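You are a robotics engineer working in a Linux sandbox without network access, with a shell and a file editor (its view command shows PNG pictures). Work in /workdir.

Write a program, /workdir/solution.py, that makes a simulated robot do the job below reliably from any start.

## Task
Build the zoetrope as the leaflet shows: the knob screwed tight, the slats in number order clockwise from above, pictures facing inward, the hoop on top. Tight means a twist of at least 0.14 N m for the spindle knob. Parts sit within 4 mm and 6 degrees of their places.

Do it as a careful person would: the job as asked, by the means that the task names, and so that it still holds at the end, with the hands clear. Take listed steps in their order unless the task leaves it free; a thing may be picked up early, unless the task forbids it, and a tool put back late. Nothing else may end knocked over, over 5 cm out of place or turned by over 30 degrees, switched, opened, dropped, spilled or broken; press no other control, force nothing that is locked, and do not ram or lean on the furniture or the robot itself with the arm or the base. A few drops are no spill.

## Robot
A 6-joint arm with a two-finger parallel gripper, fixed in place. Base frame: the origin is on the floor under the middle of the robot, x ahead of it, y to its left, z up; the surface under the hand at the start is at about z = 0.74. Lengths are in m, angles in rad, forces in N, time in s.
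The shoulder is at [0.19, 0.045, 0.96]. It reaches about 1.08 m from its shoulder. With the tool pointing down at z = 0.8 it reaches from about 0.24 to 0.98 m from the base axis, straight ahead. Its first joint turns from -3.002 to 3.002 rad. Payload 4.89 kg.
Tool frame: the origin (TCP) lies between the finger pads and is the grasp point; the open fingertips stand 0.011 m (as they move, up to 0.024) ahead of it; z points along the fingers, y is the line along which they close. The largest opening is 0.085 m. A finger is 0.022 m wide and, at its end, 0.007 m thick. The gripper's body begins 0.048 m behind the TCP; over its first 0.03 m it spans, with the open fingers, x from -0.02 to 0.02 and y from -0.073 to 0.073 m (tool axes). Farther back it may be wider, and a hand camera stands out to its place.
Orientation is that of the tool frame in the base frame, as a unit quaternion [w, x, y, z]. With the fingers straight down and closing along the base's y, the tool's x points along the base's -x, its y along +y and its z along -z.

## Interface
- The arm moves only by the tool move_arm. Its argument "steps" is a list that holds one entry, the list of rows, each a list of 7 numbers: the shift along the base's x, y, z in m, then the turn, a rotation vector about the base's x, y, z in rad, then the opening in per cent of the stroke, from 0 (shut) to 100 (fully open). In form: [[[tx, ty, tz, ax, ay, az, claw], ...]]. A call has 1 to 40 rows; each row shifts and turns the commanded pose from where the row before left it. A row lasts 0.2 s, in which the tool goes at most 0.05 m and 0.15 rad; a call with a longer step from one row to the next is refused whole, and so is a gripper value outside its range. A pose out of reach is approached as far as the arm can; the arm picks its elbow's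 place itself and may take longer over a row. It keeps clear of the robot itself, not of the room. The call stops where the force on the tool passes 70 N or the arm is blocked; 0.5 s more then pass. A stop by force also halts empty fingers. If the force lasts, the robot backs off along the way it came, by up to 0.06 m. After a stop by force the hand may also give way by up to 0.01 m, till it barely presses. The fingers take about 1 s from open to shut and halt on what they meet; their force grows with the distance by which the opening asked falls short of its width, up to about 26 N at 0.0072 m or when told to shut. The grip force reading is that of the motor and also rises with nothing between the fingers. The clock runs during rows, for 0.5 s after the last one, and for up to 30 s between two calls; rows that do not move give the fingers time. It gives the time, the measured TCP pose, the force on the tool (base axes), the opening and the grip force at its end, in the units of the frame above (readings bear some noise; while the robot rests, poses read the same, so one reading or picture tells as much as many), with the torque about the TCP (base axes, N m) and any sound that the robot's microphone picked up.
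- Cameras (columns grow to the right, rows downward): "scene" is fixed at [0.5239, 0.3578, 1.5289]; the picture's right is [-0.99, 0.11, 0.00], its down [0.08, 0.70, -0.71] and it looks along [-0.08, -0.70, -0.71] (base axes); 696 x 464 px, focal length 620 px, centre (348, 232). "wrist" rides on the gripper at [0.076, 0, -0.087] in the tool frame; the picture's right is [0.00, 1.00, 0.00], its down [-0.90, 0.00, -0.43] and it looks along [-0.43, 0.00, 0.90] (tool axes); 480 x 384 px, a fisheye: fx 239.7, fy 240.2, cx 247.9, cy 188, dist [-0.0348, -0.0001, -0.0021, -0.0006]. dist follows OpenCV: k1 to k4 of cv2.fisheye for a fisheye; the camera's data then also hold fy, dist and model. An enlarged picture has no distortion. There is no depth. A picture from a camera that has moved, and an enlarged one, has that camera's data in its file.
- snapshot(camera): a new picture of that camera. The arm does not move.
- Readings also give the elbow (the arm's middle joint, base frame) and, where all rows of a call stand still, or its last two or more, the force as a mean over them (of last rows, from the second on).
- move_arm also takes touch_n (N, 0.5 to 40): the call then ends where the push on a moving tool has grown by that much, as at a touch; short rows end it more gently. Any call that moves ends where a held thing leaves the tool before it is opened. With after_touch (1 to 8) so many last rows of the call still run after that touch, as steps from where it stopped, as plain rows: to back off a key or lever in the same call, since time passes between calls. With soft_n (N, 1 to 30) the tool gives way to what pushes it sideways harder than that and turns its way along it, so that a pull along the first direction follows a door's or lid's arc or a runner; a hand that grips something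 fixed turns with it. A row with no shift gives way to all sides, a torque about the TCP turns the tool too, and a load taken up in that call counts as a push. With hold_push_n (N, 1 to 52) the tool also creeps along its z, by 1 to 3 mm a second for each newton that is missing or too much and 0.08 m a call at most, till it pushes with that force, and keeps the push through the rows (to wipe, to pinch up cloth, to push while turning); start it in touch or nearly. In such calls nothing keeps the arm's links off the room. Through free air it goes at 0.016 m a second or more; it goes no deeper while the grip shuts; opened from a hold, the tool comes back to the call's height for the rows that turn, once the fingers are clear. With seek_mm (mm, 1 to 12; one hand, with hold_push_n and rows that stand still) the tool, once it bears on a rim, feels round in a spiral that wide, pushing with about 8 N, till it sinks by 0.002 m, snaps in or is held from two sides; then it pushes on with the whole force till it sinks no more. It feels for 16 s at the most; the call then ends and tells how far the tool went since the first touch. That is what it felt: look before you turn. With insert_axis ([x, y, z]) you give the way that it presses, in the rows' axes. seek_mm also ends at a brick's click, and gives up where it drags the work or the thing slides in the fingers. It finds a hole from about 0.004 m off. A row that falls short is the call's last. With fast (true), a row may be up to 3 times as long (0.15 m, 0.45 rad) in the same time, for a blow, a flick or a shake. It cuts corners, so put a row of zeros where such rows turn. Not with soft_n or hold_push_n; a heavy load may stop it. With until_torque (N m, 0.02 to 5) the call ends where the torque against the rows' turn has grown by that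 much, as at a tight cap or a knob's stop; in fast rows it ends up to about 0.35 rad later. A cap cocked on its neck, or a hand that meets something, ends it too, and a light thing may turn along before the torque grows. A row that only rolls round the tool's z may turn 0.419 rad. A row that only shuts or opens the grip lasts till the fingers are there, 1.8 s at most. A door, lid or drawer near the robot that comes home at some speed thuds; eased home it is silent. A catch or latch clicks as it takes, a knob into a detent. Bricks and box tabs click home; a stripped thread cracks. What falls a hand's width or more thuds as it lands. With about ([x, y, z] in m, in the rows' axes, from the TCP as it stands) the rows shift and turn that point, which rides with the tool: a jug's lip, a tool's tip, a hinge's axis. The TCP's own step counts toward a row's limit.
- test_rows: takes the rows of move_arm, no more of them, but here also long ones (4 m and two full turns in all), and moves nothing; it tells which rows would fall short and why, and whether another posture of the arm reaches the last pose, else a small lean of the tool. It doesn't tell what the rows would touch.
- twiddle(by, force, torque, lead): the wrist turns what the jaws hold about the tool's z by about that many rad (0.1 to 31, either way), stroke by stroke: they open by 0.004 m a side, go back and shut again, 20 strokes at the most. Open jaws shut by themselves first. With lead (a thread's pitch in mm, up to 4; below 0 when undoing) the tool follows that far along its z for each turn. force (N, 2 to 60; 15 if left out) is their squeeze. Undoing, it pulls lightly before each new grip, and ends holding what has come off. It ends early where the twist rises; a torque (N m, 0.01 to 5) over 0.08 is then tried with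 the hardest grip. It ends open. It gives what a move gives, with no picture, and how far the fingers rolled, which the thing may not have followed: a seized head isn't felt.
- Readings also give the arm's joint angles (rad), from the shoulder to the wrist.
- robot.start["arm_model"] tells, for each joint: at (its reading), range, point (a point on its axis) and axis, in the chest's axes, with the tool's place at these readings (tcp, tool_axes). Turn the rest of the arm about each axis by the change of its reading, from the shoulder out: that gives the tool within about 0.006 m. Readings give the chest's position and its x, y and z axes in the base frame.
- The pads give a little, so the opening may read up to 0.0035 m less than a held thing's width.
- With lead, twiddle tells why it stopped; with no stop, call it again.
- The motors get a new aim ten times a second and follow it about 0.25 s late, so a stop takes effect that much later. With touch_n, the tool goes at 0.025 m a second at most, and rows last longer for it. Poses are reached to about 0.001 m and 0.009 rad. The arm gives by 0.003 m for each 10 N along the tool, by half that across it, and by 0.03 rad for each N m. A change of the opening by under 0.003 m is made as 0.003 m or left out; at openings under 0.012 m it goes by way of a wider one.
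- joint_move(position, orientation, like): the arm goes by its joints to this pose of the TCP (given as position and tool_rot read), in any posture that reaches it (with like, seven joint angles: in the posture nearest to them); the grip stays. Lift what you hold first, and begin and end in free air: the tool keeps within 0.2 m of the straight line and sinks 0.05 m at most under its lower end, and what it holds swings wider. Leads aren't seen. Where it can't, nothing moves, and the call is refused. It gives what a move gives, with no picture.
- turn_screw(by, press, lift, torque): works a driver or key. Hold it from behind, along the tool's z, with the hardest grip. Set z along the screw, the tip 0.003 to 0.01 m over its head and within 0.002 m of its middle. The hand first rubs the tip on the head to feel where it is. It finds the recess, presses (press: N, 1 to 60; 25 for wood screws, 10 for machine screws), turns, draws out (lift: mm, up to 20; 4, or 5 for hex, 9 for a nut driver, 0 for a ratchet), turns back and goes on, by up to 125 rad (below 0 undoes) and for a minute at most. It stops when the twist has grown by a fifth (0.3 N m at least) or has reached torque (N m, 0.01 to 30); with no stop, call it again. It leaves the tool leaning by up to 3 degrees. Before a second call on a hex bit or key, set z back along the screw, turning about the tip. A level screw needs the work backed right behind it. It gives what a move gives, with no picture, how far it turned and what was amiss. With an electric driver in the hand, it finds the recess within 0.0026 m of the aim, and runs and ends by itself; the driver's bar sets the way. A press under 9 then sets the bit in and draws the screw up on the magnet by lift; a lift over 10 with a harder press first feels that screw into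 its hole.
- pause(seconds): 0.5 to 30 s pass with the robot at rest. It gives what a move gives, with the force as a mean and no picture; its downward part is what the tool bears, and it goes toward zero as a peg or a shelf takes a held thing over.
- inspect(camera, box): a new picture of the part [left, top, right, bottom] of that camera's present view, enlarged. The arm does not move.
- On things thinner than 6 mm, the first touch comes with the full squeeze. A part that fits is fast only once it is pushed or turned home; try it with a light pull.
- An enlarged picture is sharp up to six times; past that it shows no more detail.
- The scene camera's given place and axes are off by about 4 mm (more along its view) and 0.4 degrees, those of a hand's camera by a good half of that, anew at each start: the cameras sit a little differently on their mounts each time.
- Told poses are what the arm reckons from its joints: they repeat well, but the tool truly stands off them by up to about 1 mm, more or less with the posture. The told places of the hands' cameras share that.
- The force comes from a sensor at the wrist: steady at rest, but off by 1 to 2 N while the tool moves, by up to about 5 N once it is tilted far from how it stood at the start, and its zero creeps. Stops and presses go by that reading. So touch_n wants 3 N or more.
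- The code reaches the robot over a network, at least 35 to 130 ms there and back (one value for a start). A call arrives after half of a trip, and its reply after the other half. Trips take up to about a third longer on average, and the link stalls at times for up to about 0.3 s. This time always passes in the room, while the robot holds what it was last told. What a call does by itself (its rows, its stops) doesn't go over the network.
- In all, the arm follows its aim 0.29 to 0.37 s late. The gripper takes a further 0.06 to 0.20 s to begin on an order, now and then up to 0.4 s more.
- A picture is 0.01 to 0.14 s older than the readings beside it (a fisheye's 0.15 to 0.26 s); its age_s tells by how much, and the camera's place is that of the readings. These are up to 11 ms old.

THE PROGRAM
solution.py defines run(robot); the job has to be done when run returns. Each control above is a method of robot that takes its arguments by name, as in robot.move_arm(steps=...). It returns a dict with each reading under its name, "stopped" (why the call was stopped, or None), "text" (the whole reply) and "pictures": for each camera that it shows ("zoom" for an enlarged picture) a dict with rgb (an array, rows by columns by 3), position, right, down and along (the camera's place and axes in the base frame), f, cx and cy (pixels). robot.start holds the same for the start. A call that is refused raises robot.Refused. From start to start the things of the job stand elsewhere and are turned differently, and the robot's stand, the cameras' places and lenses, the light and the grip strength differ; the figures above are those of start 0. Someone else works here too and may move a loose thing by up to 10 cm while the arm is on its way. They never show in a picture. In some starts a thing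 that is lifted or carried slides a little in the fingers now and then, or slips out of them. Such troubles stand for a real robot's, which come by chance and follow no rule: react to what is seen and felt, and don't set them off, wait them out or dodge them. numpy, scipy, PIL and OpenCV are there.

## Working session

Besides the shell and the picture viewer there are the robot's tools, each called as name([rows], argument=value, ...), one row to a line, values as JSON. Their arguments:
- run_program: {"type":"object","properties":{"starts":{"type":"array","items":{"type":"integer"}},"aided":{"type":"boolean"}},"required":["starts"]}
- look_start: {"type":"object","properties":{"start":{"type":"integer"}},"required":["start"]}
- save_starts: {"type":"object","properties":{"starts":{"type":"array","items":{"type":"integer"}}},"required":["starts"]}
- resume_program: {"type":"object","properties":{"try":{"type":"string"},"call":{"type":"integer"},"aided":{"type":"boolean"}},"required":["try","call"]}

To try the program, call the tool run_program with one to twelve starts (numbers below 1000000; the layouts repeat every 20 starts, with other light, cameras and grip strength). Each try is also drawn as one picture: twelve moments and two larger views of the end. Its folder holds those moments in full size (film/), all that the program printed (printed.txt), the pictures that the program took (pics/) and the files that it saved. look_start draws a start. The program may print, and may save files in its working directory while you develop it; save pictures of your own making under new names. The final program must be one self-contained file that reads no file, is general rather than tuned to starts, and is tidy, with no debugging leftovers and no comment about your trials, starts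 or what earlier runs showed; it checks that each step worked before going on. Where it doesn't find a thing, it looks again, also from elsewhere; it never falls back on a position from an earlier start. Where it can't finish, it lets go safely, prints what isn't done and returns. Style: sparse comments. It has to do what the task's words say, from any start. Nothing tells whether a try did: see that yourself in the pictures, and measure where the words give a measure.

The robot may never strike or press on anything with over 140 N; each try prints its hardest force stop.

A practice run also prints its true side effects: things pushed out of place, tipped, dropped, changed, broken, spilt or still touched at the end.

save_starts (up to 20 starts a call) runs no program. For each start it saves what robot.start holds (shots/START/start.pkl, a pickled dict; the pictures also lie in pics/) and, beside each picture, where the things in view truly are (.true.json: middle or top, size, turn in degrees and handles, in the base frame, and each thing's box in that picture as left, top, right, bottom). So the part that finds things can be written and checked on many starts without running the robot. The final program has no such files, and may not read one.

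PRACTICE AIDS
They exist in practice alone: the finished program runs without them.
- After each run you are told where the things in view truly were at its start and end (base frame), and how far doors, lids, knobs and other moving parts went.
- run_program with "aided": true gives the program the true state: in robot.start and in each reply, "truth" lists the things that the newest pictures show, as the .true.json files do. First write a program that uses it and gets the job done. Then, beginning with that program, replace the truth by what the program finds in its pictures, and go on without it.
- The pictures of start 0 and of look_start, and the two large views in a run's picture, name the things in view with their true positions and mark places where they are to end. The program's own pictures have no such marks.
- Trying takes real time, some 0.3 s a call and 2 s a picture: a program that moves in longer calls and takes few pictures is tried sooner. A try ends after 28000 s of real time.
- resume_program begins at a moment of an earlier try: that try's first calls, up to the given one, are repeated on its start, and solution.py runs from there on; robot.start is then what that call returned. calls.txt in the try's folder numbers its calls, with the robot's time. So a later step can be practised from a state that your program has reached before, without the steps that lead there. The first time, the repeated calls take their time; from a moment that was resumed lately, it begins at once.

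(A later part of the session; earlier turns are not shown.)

```bash
cd /workdir; sed -n 481,1000p src/job.py; cat src/dev.py
```

```text
        centre, axis, _, share = fit_held_drum(view, foot + DRUM_THICK * axis, axis, self.arm.R[:, 1], self.fingers())
        note('in hand', np.round((self.in_hand(centre - DRUM_THICK * axis, axis)[0] - grip[0]) * 1e3, 1), np.round(axis @ self.arm.R - grip[1], 3), round(share, 2))  #DEV
        if share > 0.75:
            grip = self.in_hand(centre - DRUM_THICK * axis, axis)
        self.thread(grip, yaw, seat, 0.005)
        self.release(0.05)

    def stack_drum(self):
        found = self.unsure and self.drum_on_spindle()
        if not found:
            self.follow_base()
        if not found or found[0][2] > DRUM_FACE + 0.003:
            self.fetch_drum(*(found or self.sight_drum())[:2])
            found = self.drum_on_spindle()
        if not found or found[0][2] > DRUM_FACE + 0.003:
            raise Trouble("it is not seen on its seat")
        self.drum, self.base, self.yaw = at_height(found[0], DRUM_FACE), at_height(found[0], BASE_RIM), found[2]

    def fingers(self):
        """A box round each finger."""
        arm = self.arm
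        return [(arm.p + arm.R @ [0, s * (arm.width / 2 + 0.012), -0.025], arm.R, np.array([0.013, 0.0135, 0.05])) for s in (1, -1)]

    def set_knob(self):
        """Sees to it that the knob is on the thread; gives the height of its foot."""
        height = self.unsure and self.on_seat(KNOB, (KNOB_START + KNOB_TIGHT) / 2, 0.007)
        if not height:
            self.fetch_ring(KNOB, KNOB_START)
            self.release(0.004)
        return height or KNOB_START

    def tighten_knob(self):
        arm, tips = self.arm, KNOB.height / 2 - KNOB.depth + fingertip(2 * KNOB.radius)
        height, R = self.set_knob(), down(bearing_of(self.base))
        if NO_TWIDDLE: return self.move((at_height(arm.p, SPINDLE_TIP + 0.045), arm.R), step=0.02)  #DEV
        self.move((at_height(self.base, arm.p[2]), R), (at_height(self.base, height + tips), R), step=0.02)
        self.line_up(np.zeros(3), self.base)
        for _ in range(6):
            arm.read(self.robot.twiddle(by=25, force=15, torque=TWIST, lead=1.25))
            arm.aim, arm.claw = (arm.p, arm.R), 100 * arm.width / STROKE
            note('twiddle', arm.reply['fingers rolled'], arm.reply['stopped'], np.round(arm.p - at_height(self.base, tips), 4), arm.width)  #DEV
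            if "torque asked for" in (arm.reply["stopped"] or ""):
                break
        else:
            raise Trouble("the knob does not come tight")
        arm.grip(2 * KNOB.radius + 0.012)
        self.move((at_height(arm.p, SPINDLE_TIP + 0.045), arm.R), step=0.02)
        if not self.on_seat(KNOB, KNOB_TIGHT):
            raise Trouble("it is not seen screwed down")

    # The slats

    def face_rack(self, centre, facing):
        """A picture of the slats from their picture side."""
        for back in (0.09, 0.14, 0.2):
            poses = self.route(at_height(centre + back * heading(facing), 1.03), down(facing + np.pi, -2.5 * (back - 0.09)), 0.98)
            if poses:
                self.move(*poses, step=0.08, rest=True, opening=STROKE)
                return self.look(around(at_height(centre, 0.793), 0.17))
        raise Trouble("the arm cannot face the rack")

    def locate_rack(self, places):
        """Finds the rack by the slats in these places; gives a picture of them, or None."""
        near = self.rack[0] if self.rack else self.hoop + 0.1 * unit(self.hoop * [1, 1, 0])
        for tile in [near] + self.tiles(near)[:5]:
            tile = at_height(tile, 0.79)
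            score, centre, facing = rough_rack(Plan(self.overlook(tile, 0.36), self.grounds, tile, 0.4))
            note('rough rack', round(score, 2), centre, round(facing, 2))  #DEV
            if score > 0.25:
                view = self.face_rack(centre, facing)
                centre, facing, slats = fit_rack(view, *search_rack(view, centre, facing, places), places)
                if np.median([share for *_, share in slats.values()]) > 0.6:
                    self.rack = centre, facing
                    self.tall = self.tall[np.any(np.abs((self.tall - centre) @ slat_axes(facing))[:, :2] > [0.25, 0.13], 1)]
                    return view

    def read_rack(self):
        """Reads which number stands in which place, and makes the slot nearest to the rack the first."""
        view = self.locate_rack(range(12))
        if not view:
            raise Trouble("the rack is not to be seen")
        scores = np.array([number_scores(view, foot, axes) for foot, axes, _ in fit_rack(view, *self.rack, range(12))[2].values()])
        places, numbers = linear_sum_assignment(-scores)
        note('rack', self.rack, numbers + 1, np.round(scores[places, numbers].min(), 2))  #DEV
        if np.median(scores[places, numbers]) < 0.55:
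            raise Trouble("the numbers cannot be read")
        self.places = dict(zip(numbers, places))
        self.yaw = self.station() + wrap(12 * (self.yaw - self.station())) / 12

    def free_places(self):
        return [place for place in range(12) if place not in self.places.values()]

    def station(self):
        """The side of the drum at which the slats go in."""
        return bearing_of(self.rack[0] + 0.08 * heading(self.rack[1]) - self.drum)

    def in_rack(self, k, view):
        """The foot and the axes of slat k, checked by its number; None if it is not in its place."""
        *rack, slats = fit_rack(view, *self.rack, list(self.places.values()))
        foot, axes, share = slats[self.places[k]]
        scores = number_scores(view, foot, axes)
        note('slat', k + 1, np.round(foot, 4), round(share, 2), round(scores[k], 2), np.round((rack[0] - self.rack[0])[:2] * 1e3, 1))  #DEV
        if share > 0.55 and scores[k] > max(0.5, scores.max() - 0.1):
            self.rack = tuple(rack)
            return foot, slat_axes(rack[1])

    def sight_slat(self, k):
        found = k in self.places and self.in_rack(k, self.face_rack(*self.rack))
        if not found and k in self.places and k not in self.strays:
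            view = self.locate_rack(list(self.places.values()))
            found = view and self.in_rack(k, view)
        return found or self.stand_up(k)

    def examine_slat(self, k, near):
        """Looks at near(height) from two sides; the foot and the axes of slat k if it is there."""
        place = near(0.77)
        yaws = bearing_of(self.drum - place) + np.array([0.8, -0.8, 0, 1.6, -1.6, 3])
        foot, axes, sure = find_slat(self.stereo(place, 0.075, OVER_SPINDLE, yaws, 0.04), k, near, 0.018)
        note('loose', np.round(foot + SLAT[2] / 2 * axes[:, 2], 4), np.round(axes[2], 3), round(sure, 2))  #DEV
        if sure < 0.35:
            return None
        centre = self.strays[k] = foot + SLAT[2] / 2 * axes[:, 2]
        self.places.pop(k, None)
        i = np.argmax(np.abs(axes[2]))
        if abs(axes[2, i]) > np.cos(0.045):
            axes = turn(swing(axes[:, i] * axes[2, i], UP)) @ axes
        lowest = centre[2] - depth_of(axes)
        lifts = [floor - lowest for floor in FLOORS if abs(floor - lowest) < 0.003]
        return centre + sum(lifts) * UP - SLAT[2] / 2 * axes[:, 2], axes

    def seek_slat(self, k):
        """Looks for a slat where it was last, then round about."""
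        last = self.strays.get(k, self.rack[0])
        found = self.examine_slat(k, partial(at_height, last))
        for tile in [last] + sorted([*around(self.drum, 0.2)[::2], self.rack[0], self.hoop], key=lambda p: apart(p, last)):
            if found:
                break
            view = self.overlook(at_height(tile, MAT), 0.22)
            for spot in slat_spots(view, tile, 0.22)[:8]:
                if not found and find_slat([view], k, partial(view.onto, spot), 0.012)[2] > 0.45:
                    found = self.examine_slat(k, partial(view.onto, spot))
        if not found:
            raise Trouble("it is not to be seen")
        return found

    def best_pose(self, options, height):
        """Of (cost, position, axes), the cheapest pose that the arm reaches, room and wrist counted in."""
        costs = [cost + 3 * self.crowding(p, R) + 0.1 * abs(self.arm.wrist(p, R)) for cost, p, R in options]
        for i in np.argsort(costs)[:40]:
            _, p, R = options[i]
            if self.can_approach(p, R, height):
                note('pose', round(costs[i], 2), 'lean', round(np.arcsin(R[2, 0]), 2), 'crowd', round(self.crowding(p, R), 2), np.round(p, 3))  #DEV
                return p, R
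        raise Trouble("the arm finds no pose for it")

    def parkings(self, grip):
        """Poses that stand the held slat in a free place of the rack, the hand coming from outside."""
        for place, back in product(self.free_places(), (0, np.pi)):
            R = slat_axes(self.rack[1] + back) @ grip[1].T
            p = rack_place(*self.rack, place) - R @ grip[0]
            outward = heading(self.rack[1] + np.pi * (place // 6))
            if R[:, 2] @ outward < 0.1 and -R[2, 2] > np.cos(MOST_LEAN) and self.crowding(p, R) < 1.2:
                yield 0, p, R

    def can_park(self, grip):
        by_edges_near_top = abs(grip[1][1, 0]) > 0.9 and grip[0] @ grip[1][:, 2] < -0.04
        return by_edges_near_top and any(self.can_approach(p, R, OVER_SLATS) for _, p, R in self.parkings(grip))

    def fallen_grasps(self, foot, axes, i):
        """Poses with room that take a fallen slat along its axis i; cheap ones let the hand park it."""
        under = -np.sign(axes[2, 1 - i]) * axes[:, 1 - i]
        for flip, slant in product((0, np.pi), np.arange(-23, 24) / 10):
            R = axes @ down(flip + (1 - i) * np.pi / 2, slant)
            corner = fingertip(SLAT[i]) * R[:, 2] + 0.011 * np.sign(under @ R[:, 0]) * R[:, 0]
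            for along in 0.015 * np.arange(5, 0, -1):
                p = foot + along * axes[:, 2] + (SLAT[1 - i] / 2 + 0.0005) * under - corner
                ahead = (foot + SLAT[2] / 2 * axes[:, 2] - p) @ R[:, 2]
                if min(under @ R[:, 2] + 0.1, ahead, -R[2, 2] - np.cos(MOST_LEAN)) > 0 and self.crowding(p, R) < 0.3:
                    parks = self.can_park(((foot - p) @ R, R.T @ axes))
                    yield 0.5 * (R[2, 2] - along / 0.075) + 0.3 * abs(slant) * parks + 3 * (not parks), p, R
                    break

    def face_place(self, place, grip):
        """Holds the slat over a free place and sights both in one picture: the grip anew, and the slat's due foot and axes."""
        arm, top = self.arm, at_height(rack_place(*self.rack, place), RACK_TOP)
        back = np.pi * (arm.R @ grip[1][:, 1] @ heading(self.rack[1]) < 0)
        for beyond in (0.004, 0.008, 0.002, 0.006):
            R = slat_axes(self.rack[1] + back) @ grip[1].T
            self.move((top + 0.02 * UP + beyond * unit(R[:, 2] * [1, 1, 0]) - R @ grip[0], R), step=0.02, rest=True)
            self.check_held()
            view = self.look(around(top, 0.06), around(top + 0.09 * UP, 0.02))
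            foot, axes, share = fit_gripped_slat(view, arm.p, arm.R, grip)
            boxes = [slat_box(rack_place(*self.rack, i), slat_axes(self.rack[1])) for i in self.places.values()]
            centre, facing, found = fit_free_places(view, *self.rack, self.free_places(), boxes + [slat_box(foot, axes), *self.fingers()])
            note('place', place, np.round((centre - at_height(self.rack[0], RACK_TOP)) * 1e3, 1), round(facing - self.rack[1], 3), round(found, 2))  #DEV
            if share > 0.5:
                grip = (foot - arm.p) @ arm.R, arm.R.T @ axes
                if found > 0.45 and axes[2, 2] > np.cos(0.06):
                    self.rack = at_height(centre, MAT), facing
                    return grip, rack_place(centre, facing, place) - SLOT_DEEP * UP, slat_axes(facing + back)
        raise Trouble("its place in the rack is not clear")

    def park(self, k, grip):
        """Stands the held slat in the rack; gives its foot and axes."""
        p, R = self.best_pose(list(self.parkings(grip)), OVER_SLATS)
        place = min(range(12), key=lambda i: apart(rack_place(*self.rack, i), p + R @ grip[0]))
        self.travel(p + 0.035 * UP, R, OVER_SLATS)
        foot, axes = self.insert(grip, partial(self.face_place, place))
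        self.release(0.06)
        self.strays[k] = foot
        return at_height(foot, MAT), axes

    def lay_down(self, grip):
        """Lays the held slat on the drum floor's former place, its foot away from the robot; held by its faces, it is left to tip flat."""
        options, slant = [], 0.9 * grip[1][1, 1]
        for facing, lean in product(np.arange(24) * np.pi / 12, (np.pi / 2, -np.pi / 2)):
            for axes in (slat_axes(facing, lean) @ turn(s * slant * UP) for s in (1, -1)):
                R, centre = axes @ grip[1].T, self.spare + (depth_of(axes) + 0.001) * UP
                if -R[2, 2] > np.cos(MOST_LEAN):
                    options.append((axes[:, 2] @ unit(self.spare * [1, 1, 0]), centre - SLAT[2] / 2 * axes[:, 2] - R @ grip[0], R))
        p, R = self.best_pose(options, OVER_SLATS)
        self.travel(p + 0.012 * UP, R, OVER_SLATS)
        self.check_held()
        self.arm.feel(p, R, 4, 0.003)
        self.release(0.05)

    def drag_out(self, centre):
        """Draws a slat into the open under the shut fingers; gives about where it then is."""
        arm, offsets = self.arm, centre[:2] - self.things()[:, :2]
        away = unit([*(offsets / np.linalg.norm(offsets, axis=1, keepdims=True) ** 4).sum(0), 0])
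        axes = [down(bearing_of(away) + yaw, lean) for yaw in np.arange(8) * np.pi / 4 for lean in (-0.55, -0.3, 0, 0.3, 0.6)]
        p, R = self.best_pose([(0, centre + 0.01 * away + 0.008 * UP - fingertip(0) * R[:, 2], R) for R in axes], OVER_SPINDLE)
        if self.places and self.crowding(p, R) > 1 and apart(centre, self.rack[0]) < 0.15:
            raise Trouble("the other slats hem it in")
        self.travel(p - 0.05 * R[:, 2], R, opening=0)
        arm.feel(p - 0.005 * UP, R, 4, 0.003)
        note('drag', np.round((arm.p - p) * 1e3, 1), np.round(arm.force, 1), np.round(away, 2))  #DEV
        arm.send(arm.still(3) + arm.rows([(arm.aim[0] + 0.05 * away, R)], 0.005, 0.1), hold_push_n=5, insert_axis=[0, 0, -1])
        note('dragged', np.round((arm.p - p) * 1e3, 1), np.round(arm.force, 1))  #DEV
        self.move((arm.p + 0.03 * UP, R), step=0.01)
        return centre + (arm.p - p) * [1, 1, 0]

    def stand_up(self, k):
        """Finds a slat that is not in the rack and gets it to stand; gives its foot and axes."""
        barred = False
        for _ in range(5):
            foot, axes = self.seek_slat(k)
            if axes[2, 2] > 0.95:
                return foot, axes
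            i = int(abs(axes[2, 0]) > 0.7)
            grasps = [] if barred else list(self.fallen_grasps(foot, axes, i))
            if not grasps:
                self.strays[k], barred = self.drag_out(self.strays[k]), False
                continue
            p, R = self.best_pose(grasps, OVER_SPINDLE)
            parks = self.can_park(((foot - p) @ R, R.T @ axes))
            try:
                p, R = self.take(p, R, SLAT[i] + 0.007, SLAT[i], deeper=0.004)
            except Trouble:
                self.let_go()
                barred = True
                continue
            if apart(p, self.drum) < 0.18 and foot[2] < DRUM_FACE - 0.01:
                self.move((p + 0.025 * UP + 0.04 * unit((p - self.drum) * [1, 1, 0]), R), step=0.015)
            grip = (foot - p) @ R * [1, 0, 1], R.T @ axes
            if parks:
                return self.park(k, grip)
            self.lay_down(grip)
            self.strays[k] = self.spare
        raise Trouble("it cannot be stood up")

    def slat_pose(self, grip, angle, out, over):
        """The pose that holds a slat by the drum, so far out from its slots and over its face; grip is its foot and axes in the tool frame."""
        R = slat_axes(angle + np.pi) @ grip[1].T
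        return self.drum + (SLOT_CIRCLE + out) * heading(angle) + over * UP - R @ grip[0], R

    def take_slat(self, k):
        foot, axes = self.sight_slat(k)
        angle = self.yaw - k * np.pi / 6
        for lean, flip in [(lean, flip) for lean in (0, 0.2, -0.2, 0.35, -0.35, 0.5, -0.5) for flip in (0, np.pi)]:
            R = axes @ down(flip, lean)
            p = foot + (SLAT[2] - 0.012) * axes[:, 2] - 0.012 * R[:, 2]
            grip = (foot - p) @ R, R.T @ axes
            rolls = [self.arm.wrist(*self.slat_pose(grip, angle + d, 0, 0)) for d in (-0.1, 0.2, 0.5, 0.8)]
            poses = np.abs(rolls).max() < WRIST_RANGE and self.route(p + 0.1 * UP, R, OVER_SPINDLE)
            if poses and self.arm.reaches(*poses, (p, R)):
                break
        else:
            raise Trouble("it is out of reach")
        self.move(*poses, step=0.08, opening=0.02)
        p1, R1 = self.take(p, R, 0.02, SLAT[1], 0)
        self.move((p + 0.1 * UP, R), step=0.03)
        note('lean', lean, round(flip))  #DEV
        return (foot - p1) @ R1 * [1, 0, 1] + [0, grip[0][1], 0], grip[1]

    def bring_slat(self, grip, angle):
        """Carries the slat out by the rack's front to the side of the drum; over the drum only where that is in the way."""
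        start, turned = self.arm.aim
        p, R = self.slat_pose(grip, angle, 0.035, 0.025)
        ahead = (start - self.rack[0]) @ heading(self.rack[1])
        if abs(ahead) < 0.05 and apart(start, self.rack[0]) < 0.15:
            start = start + (0.075 - ahead) * heading(self.rack[1])
        if min(apart(start + s * (p - start), self.drum) for s in np.linspace(0, 0.9, 10)) < 0.1:
            start = at_height(start, p[2] + 0.075)
        self.move((start, turned), (at_height(p, max(start[2], p[2])), R), (p, R))

    def face_slot(self, k, grip):
        """Holds the slat beside its slot and sights both in one picture: the grip anew, and the slat's due foot and axes."""
        arm = self.arm
        for _ in range(3):
            self.move(self.slat_pose(grip, self.yaw - k * np.pi / 6, 0.01, 0.02), step=0.02, rest=True)
            self.check_held()
            foot, axes = arm.p + arm.R @ grip[0], arm.R @ grip[1]
            view = self.look(around(self.drum + 0.03 * unit((foot - self.drum) * [1, 1, 0]), 0.07))
            foot, axes, share = fit_held_slat(view, foot, axes)
            if share > 0.5:
                grip = (foot - arm.p) @ arm.R, arm.R.T @ axes
            boxes = [slat_box(*slot_place(self.drum, self.yaw, j)) for j in self.standing]
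            boxes += [slat_box(foot, axes), (self.drum + 0.018 * UP, np.eye(3), np.array([0.017, 0.017, 0.02])), *self.fingers()]
            centre, yaw, slot, found = sight_slot(view, self.drum, self.yaw, k, boxes)
            note('drum', np.round((centre - self.drum) * 1e3, 2), round(wrap(yaw - self.yaw), 3))  #DEV
            if found > 0.5:
                near, self.yaw, self.drum = abs(yaw - self.yaw) < 0.08, yaw, at_height((self.drum + centre) / 2, DRUM_FACE)
                if near:
                    return grip, slot, slot_place(centre, yaw, k)[1]
        raise Trouble("its slot is not clear")

    def insert(self, grip, sight):
        """Lines the slat's foot up just over the slot that sight(grip) finds and lowers it in; where it lands beside, looks again."""
        arm = self.arm
        for across, inward in NUDGES:
            grip, slot, upright = sight(grip)
            over, R = slot + upright @ [across, inward, SLOT_DEEP + 0.003], upright @ grip[1].T
            self.move((over + 0.012 * UP - R @ grip[0], R))
            arm.feel(over - R @ grip[0], R, 4)
            self.line_up(grip[0], over, upright, (0.0005, 0.0003))
            was = (arm.p + arm.R @ grip[0] - slot) @ upright  #DEV
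            arm.feel(arm.aim[0] + (slot[2] + 0.0015 - (arm.p + arm.R @ grip[0])[2]) * UP, R, 4, 0.002)
            short = (arm.p + arm.R @ grip[0] - slot)[2]
            note('insert', np.round(was * 1e3, 2), np.round((arm.p + arm.R @ grip[0] - slot) @ upright * 1e3, 2), np.round(arm.force, 1))  #DEV
            self.check_held()
            if short < 0.004:
                return slot, upright
            self.move((arm.p + 0.015 * UP, R), step=0.01)
            if short > 0.009:
                grip = grip[0] - (short - 0.0075) * grip[1][:, 2], grip[1]
        raise Trouble("it does not go into its slot")

    def turn_drum(self, angle):
        """Turns the drum by the slat that the fingers still hold."""
        p, R = self.arm.aim
        turns = [turn(a * UP) for a in np.linspace(0, angle, int(abs(angle) / 0.08) + 2)[1:]]
        self.move(*[(self.drum + T @ (p - self.drum), T @ R) for T in turns])
        self.yaw += angle

    def set_slat(self, k):
        if self.unsure:
            self.count_slats()
        if k in self.standing:
            return
        try:
            grip = self.take_slat(k)
            self.bring_slat(grip, self.yaw - k * np.pi / 6)
            self.insert(grip, partial(self.face_slot, k))
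        finally:
            if self.taken:
                self.strays[k] = self.taken[0] if self.arm.width > 0.002 else self.arm.p
        self.places.pop(k, None)
        self.taken = self.arm.p, self.arm.R, self.taken[2]
        if (k + 1) % 12 not in self.standing:
            self.turn_drum(np.clip(wrap(self.station() - self.yaw + (k + 1) * np.pi / 6), 0, 0.8))
        self.release(0.05)
        foot, axes = slot_place(self.drum, self.yaw, k)
        proud, share = fit_standing_slat(self.look(around(foot + SLAT[2] * UP, 0.03)), foot, axes)
        if share < 0.4 or proud > 0.005:
            raise Trouble("it is not seen to stand in its slot")
        self.standing.add(k)

    def count_slats(self):
        """Looks which slots hold a slat, allowing that the drum has turned."""
        way = bearing_of(self.drum)
        self.travel(at_height(self.drum + CAMERA_AT[0] * heading(way), 1.05), down(way), rest=True, opening=STROKE)
        yaw, filled = standing_slats(self.look(around(at_height(self.drum, SLAT_TOP), 0.1)), self.drum)
        due = np.array([k in self.standing for k in range(12)])
        turns = yaw - np.arange(12) * np.pi / 6
        best = max(range(12), key=lambda j: np.roll(filled, -j) @ due - 0.1 * abs(wrap(turns[j] - self.yaw)))
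        note('count', filled * 1, round(wrap(turns[best] - self.yaw), 3))  #DEV
        self.yaw, self.standing = turns[best], set(np.flatnonzero(np.roll(filled, -best)))
        self.places = {k: place for k, place in self.places.items() if k not in self.standing}
        self.unsure = False

    def complete_slats(self):
        """Counts the slats in the drum and sets those that had to be left."""
        self.count_slats()
        for k in range(12):
            self.set_slat(k)

    # The hoop

    def sight_hoop(self):
        for tile in [None, self.hoop] + self.tiles(self.hoop):
            if tile is not None:
                hoops = self.find_large(self.overlook(tile, 0.26), tile, 0.3)[2]
                if not hoops:
                    continue
                self.hoop = hoops[0]
            view, top = self.overlook(self.hoop, 0.12, 0.97), at_height(self.hoop, MAT + HOOP_HEIGHT)
            top += search([view], lambda _: join(circle(top, HOOP_OUTER), circle(top, HOOP_INNER)), 0.03, 0.002)[1]
            top, axis, share = fit_circle([view], top, UP, HOOP_OUTER, [0.005, 0.005, 0.004, 0.02, 0.02], (8, 4, 2, 2))
            note('hoop', top, np.round(axis, 3), round(share, 2))  #DEV
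            if share > 0.6:
                self.hoop = top
                return top, axis
        raise Trouble("the hoop is not to be seen")

    def hoop_on_drum(self):
        """The top and the axis of the hoop if it is on the slats."""
        due = at_height(self.drum, SLAT_TOP + HOOP_LID)
        views = self.stereo(due, 0.11, due[2] + 0.16, bearing_of(due) + np.array([1.3, -1.3, 0]))
        top = due + search(views, lambda _: circle(due, HOOP_OUTER), 0.02, 0.002)[1]
        top, axis, share = fit_circle(views, top, UP, HOOP_OUTER, [0.005, 0.005, 0.005, 0.05, 0.05], (16, 8, 4, 2, 2))
        note('hoop on', np.round((top - due) * 1e3, 1), np.round(axis, 3), round(share, 2))  #DEV
        return (top, axis) if share > 0.5 else None

    def lay_hoop(self, top, axis):
        arm, wall, seat = self.arm, HOOP_OUTER - HOOP_INNER, SLAT_TOP + HOOP_LID
        self.hoop, frame = top, turn(swing(UP, axis))
        options = []
        for angle, side in product(np.arange(12) * np.pi / 6, (1, -1)):
            p = top + frame @ ((HOOP_OUTER - wall / 2) * heading(angle) + (fingertip(wall) + 0.0015 - HOOP_HEIGHT) * UP)
            options.append((-min(0.15, apart(p, self.rack[0])) * 5 - 5 * p[2], p, frame @ down(angle + side * np.pi / 2)))
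        grip = self.in_hand(top, axis, self.take(*self.best_pose(options, OVER_SPINDLE), wall + 0.018, wall))
        self.base = at_height(self.drum, BASE_RIM)
        yaw = self.carry_over(grip, seat + 0.035, seat)
        top, axis = self.in_room(grip)
        view = self.look(around(top, 0.095))
        top, axis, share = fit_circle([view], top, axis, HOOP_OUTER, [0.004, 0.004, 0.004, 0.05, 0.05], (20, 10, 5, 3, 2))
        note('in hand', np.round((self.in_hand(top, axis)[0] - grip[0]) * 1e3, 1), np.round(axis @ self.arm.R - grip[1], 3), round(share, 2))  #DEV
        if share > 0.35:
            grip = self.in_hand(top, axis)
        self.move(self.over_spindle(grip, yaw, seat + 0.016), rest=True)
        self.line_up(grip[0], self.drum)
        arm.feel(arm.aim[0] - 0.0155 * UP, arm.aim[1], 4, 0.003)
        note('hoop down', np.round((self.in_room(grip)[0] - at_height(self.base, seat)) * 1e3, 1), np.round(arm.force, 1))  #DEV
        self.release(0.04)

    def set_hoop(self):
        found = self.unsure and self.hoop_on_drum()
        for _ in range(3):
            self.lay_hoop(*(found or self.sight_hoop()))
            found = self.hoop_on_drum()
            if found and apart(found[0], self.drum) < 0.0028 and found[0][2] < SLAT_TOP + HOOP_LID + 0.0025 and found[1][2] > np.cos(0.03):
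                return
        raise Trouble("it does not sit on the slats")


def run(robot):
    job = Job(robot)
    slats = [(f"slat {k + 1}", partial(job.set_slat, k)) for k in range(12)]
    steps = [("finding the parts", job.get_bearings),
             ("the column", partial(job.stack_ring, COLUMN, 0.7575)),
             ("the lower collar", partial(job.stack_ring, COLLAR, 0.7875)),
             ("the bearing", partial(job.stack_ring, BEARING, 0.7955)),
             ("the drum floor", job.stack_drum),
             ("the upper collar", partial(job.stack_ring, COLLAR, 0.834)),
             ("the knob", job.tighten_knob),
             ("reading the slats' numbers", job.read_rack),
             *slats,
             ("the full round of slats", job.complete_slats),
             ("the hoop", job.set_hoop)]
    steps, slats = dev_steps(job, steps, slats)  #DEV
    for i, (name, step) in enumerate(steps):
        for _ in range(6):
            try:
                note('==', name, round(job.arm.reply['clock']))  #DEV
                step()
                job.unsure = False
                break
            except (Trouble, robot.Refused) as trouble:
                print(f"Trouble with {name}: {trouble}")
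                note('TROUBLE', trouble)  #DEV
                job.let_go()
        else:
            if (name, step) not in slats:
                print("Not done:", ", ".join(name for name, _ in steps[i:]))
                return
    print("The zoetrope is built.")
import pickle,time
np.set_printoptions(suppress=True,linewidth=200,precision=4)
_LOG=[]; _N=[0,0]; _T0=time.time()
def note(*a):
    _LOG.append(f'[c{_N[0]} p{_N[1]}] '+' '.join(str(x) for x in a)); open('notes.txt','a').write(_LOG[-1]+'\n')
LIMIT=9999; NO_TWIDDLE=False
class _End(Exception): pass
_run=run
def run(robot):
    try: _run(robot)
    except _End: print('limit')
class _Robot:
    def __init__(s,r): s.r=r; s.start=r.start; s.Refused=r.Refused
    def __getattr__(s,k):
        f=getattr(s.r,k)
        def g(**a):
            if _N[0]>=LIMIT: raise _End()
            _N[0]+=1; o=f(**a); _N[1]+=k in('inspect','snapshot')
            if o.get('stopped') and 'touch_n' not in a and 'seek_mm' not in a and k!='twiddle': note('STOPPED',k,o['stopped'])
            return o
        return g
def dev_steps(job,steps,slats):
    job.robot=job.arm.robot=_Robot(job.robot); out=[]
    if STATE:
        import base64; d=pickle.loads(base64.b64decode(STATE)); d['spots']=[Spot(p,{[x for x in LOOKS if x.name==k][0]:v for k,v in c.items()},e) for p,c,e in d['spots']]; job.__dict__.update(d)
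    for i,(n,f) in enumerate(steps):
        def g(f=f,i=i):
            d={k:v for k,v in job.__dict__.items() if k not in('robot','arm')}; d['spots']=[(s.place,{k.name:v for k,v in s.costs.items()},s.examined) for s in d['spots']]
            pickle.dump(d,open(f'state{i}.pkl','wb')); f()
        if i in STEPS: out.append((n,g))
    return out,[s for s in out if s[0].startswith("slat ")]
```

```bash
cd /workdir; cat src/vision.py | sed -n 1,300p
```

```text
# Outlines are (points, tangents, seen); seen from the camera, a shape lies left of its tangents.

def circle(centre, radius, axis=UP, n=48):
    outward = heading(np.arange(n) * 2 * np.pi / n) @ turn(swing(UP, axis)).T
    return centre + radius * outward, np.cross(axis, outward), np.ones(n, bool)


def line(a, b, n):
    return a + np.outer((np.arange(n) + 0.5) / n, b - a), np.tile(unit(b - a), (n, 1)), np.ones(n, bool)


def box(centre, long, short, n=7):
    """A rectangle from its half sides, less its corners."""
    sides = [line(centre + s * (-0.85 * long - short), centre + s * (0.85 * long - short), n) for s in (1, -1)]
    ends = [line(centre + s * (long - 0.7 * short), centre + s * (long + 0.7 * short), 2) for s in (1, -1)]
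    return join(*sides, *ends)


def join(*outlines):
    return tuple(np.concatenate(part) for part in zip(*outlines))


def where(outline, seen):
    return outline[0], outline[1], outline[2] & seen


def normals_in(view, points, tangents):
    at = view.pixel(points)
    along = unit(view.pixel(points + 1e-4 * tangents) - at)
    return at, along[..., ::-1] * [-1, 1]


def trace(view, outline, reach, shade):
    """The strongest edge across each point of an outline; shade is the change of colour outward."""
    at, normals = normals_in(view, *outline[:2])
    steps = np.arange(-reach - 1, reach + 1.01, 0.5)
    profile = view.sample(at[:, None] + normals[:, None] * steps[:, None])
    slope = profile[:, 2:] - profile[:, :-2]
    slope = np.linalg.norm(slope, axis=-1) / np.sqrt(3) if shade is None else slope @ shade
    peak, rows = np.argmax(slope[:, 1:-1], 1) + 1, np.arange(len(at))
    before, top, after = (slope[rows, peak + k] for k in (-1, 0, 1))
    offset = steps[peak + 1] + np.clip(0.25 * (before - after) / np.minimum(before - 2 * top + after, -1e-6), -0.5, 0.5)
    seen = outline[2] & view.inside(at, reach + 2)
    return at + normals * offset[:, None], normals, seen, seen & (top > 2.5)


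def fit(views, model, guess, spread, reaches, shade=None):
    """Fits model(x, view), an outline, to the edges; gives x and the share of it that is found."""
    guess = np.array(guess, float)
    x, stiffness = guess.copy(), (0.5 / np.asarray(spread, float)) ** 2
    for reach in reaches:
        traces = [trace(view, model(x, view), reach, shade) for view in views]
        seen, clear = (np.concatenate([t[k] for t in traces]) for k in (2, 3))

        def misses(y):
            outlines = [model(y, view)[0] for view in views]
            return np.concatenate([((v.pixel(o) - t[0]) * t[1]).sum(1) for v, o, t in zip(views, outlines, traces)])

        first = misses(x)
        slopes = np.stack([(misses(x + d) - first) / 1e-6 for d in 1e-6 * np.eye(len(x))], 1)
        miss = first
        for scale in np.geomspace(reach, max(0.5, reach / 5), 8):
            weighted = slopes.T * clear / (1 + (miss / scale) ** 2)
            step = -np.linalg.solve(weighted @ slopes + np.diag(stiffness), weighted @ first + stiffness * (x - guess))
            miss = first + slopes @ step
        x += step
    return x, float(np.sum(clear & (np.abs(miss) < 1)) / max(seen.sum(), 0.3 * len(seen)))


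def level_grid(reach, step):
    g = np.arange(-round(reach / step), round(reach / step) + 1) * step
    return np.stack(np.meshgrid(g, g, [0.0]), -1).reshape(-1, 3)


def agreement(view, outline, shifts, step):
    """How well the outline follows the picture's edges at each of these shifts."""
    points, tangents, seen = outline
    x, y = normals_in(view, points[seen], tangents[seen])[1].T
    blur = max(1, round(0.5 * step * view.f / np.linalg.norm(points.mean(0) - view.p)))
    pixels = view.pixel(points[seen] + shifts[:, None])
    along = (view.sample(pixels, view.grain(blur)) * np.column_stack([x * x - y * y, 2 * x * y])).sum(-1)
    return (along * view.inside(pixels)).mean(1)


def search(views, model, reach, step):
    """Slides model(view), an outline, about in the level; gives its best agreement with the edges, and the shift."""
    shifts = level_grid(reach, step)
    scores = np.mean([agreement(view, model(view), shifts, step) for view in views], 0)
    return float(scores.max()), shifts[scores.argmax()]


def tipped(x):
    return turn([x[0], x[1], 0.0])[:, 2]


def tilts(angle, n):
    return list(np.cos(angle) * UP + np.sin(angle) * heading(np.arange(n) * 2 * np.pi / n))


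def ring_outline(kind, centre, axis, eye):
    sight = unit(eye - centre)
    axis = axis if sight @ axis > 0 else -axis
    top, foot = centre + kind.upper * axis, centre + kind.lower * axis
    open_face = sight @ axis > 0.2
    face, hole, rim = circle(top, kind.face, axis, 40), circle(top, kind.hole, axis, 24), circle(foot, kind.radius, axis, 32)
    side = kind.radius * unit(np.cross(axis, sight))
    n = round(kind.height / 0.003)
    steep = np.linalg.norm(np.cross(axis, sight)) * kind.height > 0.005
    return join(where(face, open_face | ((face[0] - top) @ sight > 0)), where(hole, open_face),
                where(rim, (rim[0] - foot) @ sight > 0.15 * kind.radius),
                *[where(line(foot + s * side, top + s * side, n), steep) for s in (1, -1)])


def rest_height(kind, axis):
    """How high the middle of a ring stands over its lowest point."""
    return kind.height / 2 * abs(axis[2]) + kind.radius * np.hypot(axis[0], axis[1])


def fit_ring(views, kind, centre, axis, spread, reaches=(6, 4, 3, 2, 2)):
    """Middle, axis and share found; the radii may give a little, as the bevels shine or not."""
    frame = turn(swing(UP, axis))

    def model(x, view):
        return ring_outline(kind._replace(face=x[5], hole=x[6]), x[:3], frame @ tipped(x[3:]), view.p)

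    x, share = fit(views, model, [*centre, 0, 0, kind.face, kind.hole], [*spread, 5e-5, 5e-5], reaches)
    alike = abs(x[5] - kind.face) < 0.0007 and abs(x[6] - kind.hole) < 0.0009
    return x[:3], frame @ tipped(x[3:]), share * alike


def fit_upright_ring(view, kind, near):
    shift = search([view], lambda _: ring_outline(kind, near, UP, view.p), 0.004, 0.0005)[1]
    return fit_ring([view], kind, near + shift, UP, [0.001, 0.001, 0.001, 0.01, 0.01])


def fit_held_ring(view, kind, centre, axis):
    """A ring in the fingers; its height is taken as known unless it has clearly slid down."""
    slides = np.vstack([level_grid(0.002, 0.0005) - z * UP for z in np.arange(13) * 0.001])
    slid = -slides[agreement(view, ring_outline(kind, centre, axis, view.p), slides, 0.0005).argmax(), 2]
    note('slid', slid)  #DEV
    centre = centre - (slid - 0.001) * (slid > 0.0035) * UP
    centre += search([view], lambda _: ring_outline(kind, centre, axis, view.p), 0.005, 0.0005)[1]
    return fit_ring([view], kind, centre, axis, [0.001, 0.001, 0.00002, 0.01, 0.01])


def find_ring(views, kind, near, reach, floors):
    """The pose of a ring that stands, leans or lies about there: middle, axis, share of it found."""
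    poses = [(floors[0], axis) for axis in tilts(0.3, 8) + tilts(0.6, 12)]
    poses += [(floor, axis) for floor in floors for axis in [UP, *heading(np.arange(16) * np.pi / 16)]]
    tried = []
    for floor, axis in poses:
        centre = at_height(near, floor + rest_height(kind, axis))
        score, shift = search(views, lambda view: ring_outline(kind, centre, axis, view.p), reach, 0.001)
        tried.append((score, centre + shift, axis))
    tried.sort(key=lambda t: -t[0])
    fits = [fit_ring(views, kind, centre, axis, [0.003] * 3 + [0.1] * 2) for _, centre, axis in tried[:6]]
    centre, axis, share = max(fits, key=lambda f: f[2])
    return centre, axis * np.sign(axis[2] + 1e-9), share


def fit_circle(views, centre, axis, radius, spread, reaches):
    """The rim of a red thing: middle, axis and share found."""
    frame = turn(swing(UP, axis))
    x, share = fit(views, lambda x, _: circle(x[:3], radius, frame @ tipped(x[3:]), 90), [*centre, 0, 0], spread, reaches, LESS_RED)
    return x[:3], frame @ tipped(x[3:]), share


def slot_outline(angle):
    return box(SLOT_CIRCLE * heading(angle), SLOT_LONG / 2 * heading(angle + np.pi / 2), -SLOT_WIDE / 2 * heading(angle))


SLOTS = join(*[slot_outline(-k * np.pi / 6) for k in range(12)])
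FIXED = 1e-7
BRIGHTER = np.ones(3) / 3
LESS_RED = np.array([-1.0, 0.5, 0.5])


def drum_outline(centre, yaw, axis=UP):
    R = turn(swing(UP, axis)) @ turn(yaw * UP)
    return centre + SLOTS[0] @ R.T, SLOTS[1] @ R.T, SLOTS[2]


def find_drum(view, near, reach=0.012, axis=UP, seen=lambda yaw: True, spread=(0.005, 0.005, 0.005, 0.02, 0.02)):
    """The middle of the drum floor's face, its axis, the direction of one slot, and the share found."""
    tried = [(*search([view], lambda _: where(drum_outline(near, yaw, axis), seen(yaw)), reach, 0.002), yaw)
             for yaw in np.arange(12) * np.pi / 72]
    _, shift, yaw = max(tried, key=lambda t: t[0])
    frame, shown = turn(swing(UP, axis)), seen(yaw)
    x, share = fit([view], lambda x, _: where(drum_outline(x[:3], x[5], frame @ tipped(x[3:])), shown),
                   [*near + shift, 0, 0, yaw], [*spread, 0.05], (7, 4, 3, 2), BRIGHTER)
    return x[:3], frame @ tipped(x[3:]), x[5], share


def find_fallen_drum(view, near):
    """As find_drum, where it may lean on something."""
    found = find_drum(view, view.onto(near, MAT + DRUM_THICK), 0.02)
    for tilt, n in ((0.15, 6), (0.3, 10), (0.45, 14)):
        centre = view.onto(near, TABLE + DRUM_THICK + DRUM_RADIUS * np.sin(tilt))
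        for axis in tilts(tilt, n) if found[3] < 0.8 else []:
            found = max(found, find_drum(view, centre, 0.02, axis, spread=(0.01, 0.01, 0.01, 0.1, 0.1)), key=lambda f: f[3])
    return found


def fit_held_drum(view, centre, axis, pivot, boxes):
    """As find_drum, where it may have slid down in the fingers or swung about the line between them."""
    found = centre, axis, 0.0, 0.0
    for swung, slid in product((0, 0.06, -0.06, 0.12, -0.12, 0.2, -0.2), (0, 0.003, 0.006, 0.009)):
        near, leaning = centre - slid * UP, turn(swung * pivot) @ axis
        if found[3] < 0.9:
            fitted = find_drum(view, near, 0.004, leaning, lambda yaw: ~hidden(drum_outline(near, yaw, leaning)[0], view.p, boxes))
            found = max(found, fitted, key=lambda f: f[3])
    return found


def calibrate(views, centre, yaw):
    """The hand camera's offset on its mount, from views of the drum floor from several sides."""
    def model(x, view):
        view.correct(x[:6])
        return drum_outline(x[6:9], x[9], tipped(x[10:]))

    x, share = fit(views, model, [0] * 6 + [*centre, yaw, 0, 0], [0.002] * 3 + [0.004] * 3 + [0.005] * 3 + [0.05, 0.01, 0.01],
                   (12, 8, 5, 3, 2, 2), BRIGHTER)
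    return x[:6], x[6:9], share


def tones(colours):
    """Logarithms of brightness, of red over green and of green over blue."""
    red, green, blue = np.moveaxis(np.log(np.asarray(colours, np.float32) + 15), -1, 0)
    return np.stack([(red + green + blue) / 3, red - green, green - blue], -1)


def redness(tone):
    return tone[..., 1] - np.maximum(tone[..., 2], 0)


def woodness(tone):
    return np.minimum(tone[..., 1] + tone[..., 2], 2 * tone[..., 2])


def find_round(view, centre, half, shade, rims):
    """Likely places of a big round thing, best first; rims pairs each radius with the shade's rise inward."""
    res, gap = 0.004, 0.009
    colours, valid, points = view.plan(at_height(centre, 0.757), half, res)
    field, score = np.where(valid, shade(tones(colours)), np.nan).astype(np.float32), 0
    for radius, rise in rims:
        for way in heading(np.arange(24) * np.pi / 12):
            inner, outer = (cv2.warpAffine(field, np.column_stack([np.eye(2), -way[:2] * r / res]), field.shape,
                                           borderValue=np.nan) for r in (radius - gap, radius + gap))
            score = score + np.nan_to_num(np.clip((inner - outer) / rise, -1, 1)) / (24 * len(rims))
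    score = cv2.GaussianBlur(score, (0, 0), 1.2)
    peaks = (score == cv2.dilate(score, np.ones((15, 15)))) & (score > 0.45)
    return list(points[peaks][np.argsort(-score[peaks])])


def disc(outer, inner=0.0):
    g = np.arange(-int(outer), int(outer) + 1)
    r = np.hypot(*np.meshgrid(g, g))
    kernel = ((r <= outer) & (r >= inner)).astype(np.float32)
    return kernel / kernel.sum()


class Plan:
    """What lies about on the table, seen from above; grounds are the tones of the table and the mats."""

    def __init__(self, view, grounds, centre, half, res=0.002):
        colours, self.valid, self.points = view.plan(centre, half, res)
        self.valid &= view.pixel(self.points)[..., 1] < view.centre[1] + CLEAR_OF_FINGERS * view.f
        self.whole = cv2.erode(self.valid * 1.0, np.ones((17, 17))) > 0
        self.res, self.tone = res, tones(colours)
        self.lighter = self.tone[..., 0] - tones(cv2.medianBlur(colours.astype(np.uint8), 2 * round(0.035 / res) + 1))[..., 0]
        away = np.stack([np.linalg.norm((self.tone - g) * [0.08, 1, 1], axis=-1) + 0.5 * np.maximum(self.tone[..., 0] - g[0] - 0.2, 0)
                         for g in grounds])
        self.mat = (away[1] < away[0]) * 1.0
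        self.odd = np.clip(np.maximum(away.min(0) / 0.04, np.abs(self.lighter) / 0.25) - 1, 0, 1).astype(np.float32) * self.valid
        self.table = grounds[0]

    def at(self, field, points):
        cells = np.round((points[..., :2] - self.points[0, 0, :2]) / self.res).astype(int)
        inside = np.all((cells >= 0) & (cells < len(field)), -1)
        cells = np.clip(cells, 0, len(field) - 1)
        return field[cells[..., 1], cells[..., 0]] * inside

    def bulky(self):
        """Points, 2 cm apart, that large things cover."""
        kernel, stride = disc(0.04 / self.res), round(0.02 / self.res)
        odd, valid = (cv2.filter2D(np.float32(f), -1, kernel, borderType=cv2.BORDER_CONSTANT) for f in (self.odd, self.valid))
        return self.points[::stride, ::stride][((odd > 0.55 * valid) & self.valid)[::stride, ::stride]]

    def spots(self):
        """Small things that lie free: for each its place and how unlike each kind of ring it looks."""
        kernel = np.pad(disc(6), 9) - disc(15, 11)
        score = cv2.GaussianBlur(cv2.filter2D(self.odd, -1, kernel), (0, 0), 1.5)
        found = []
        for i in zip(*np.nonzero((score == cv2.dilate(score, np.ones((17, 17)))) & (score > 0.35) & self.whole)):
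            distance = np.linalg.norm(self.points - self.points[i], axis=-1)
            own = (distance < 0.013) & (self.odd > 0.5)
            size = self.res * np.sqrt(self.odd[distance < 0.021].sum() / np.pi)
            looks = np.array([size, np.median(self.lighter[own]), *(np.median(self.tone[own], 0) - self.table)[1:]])
```

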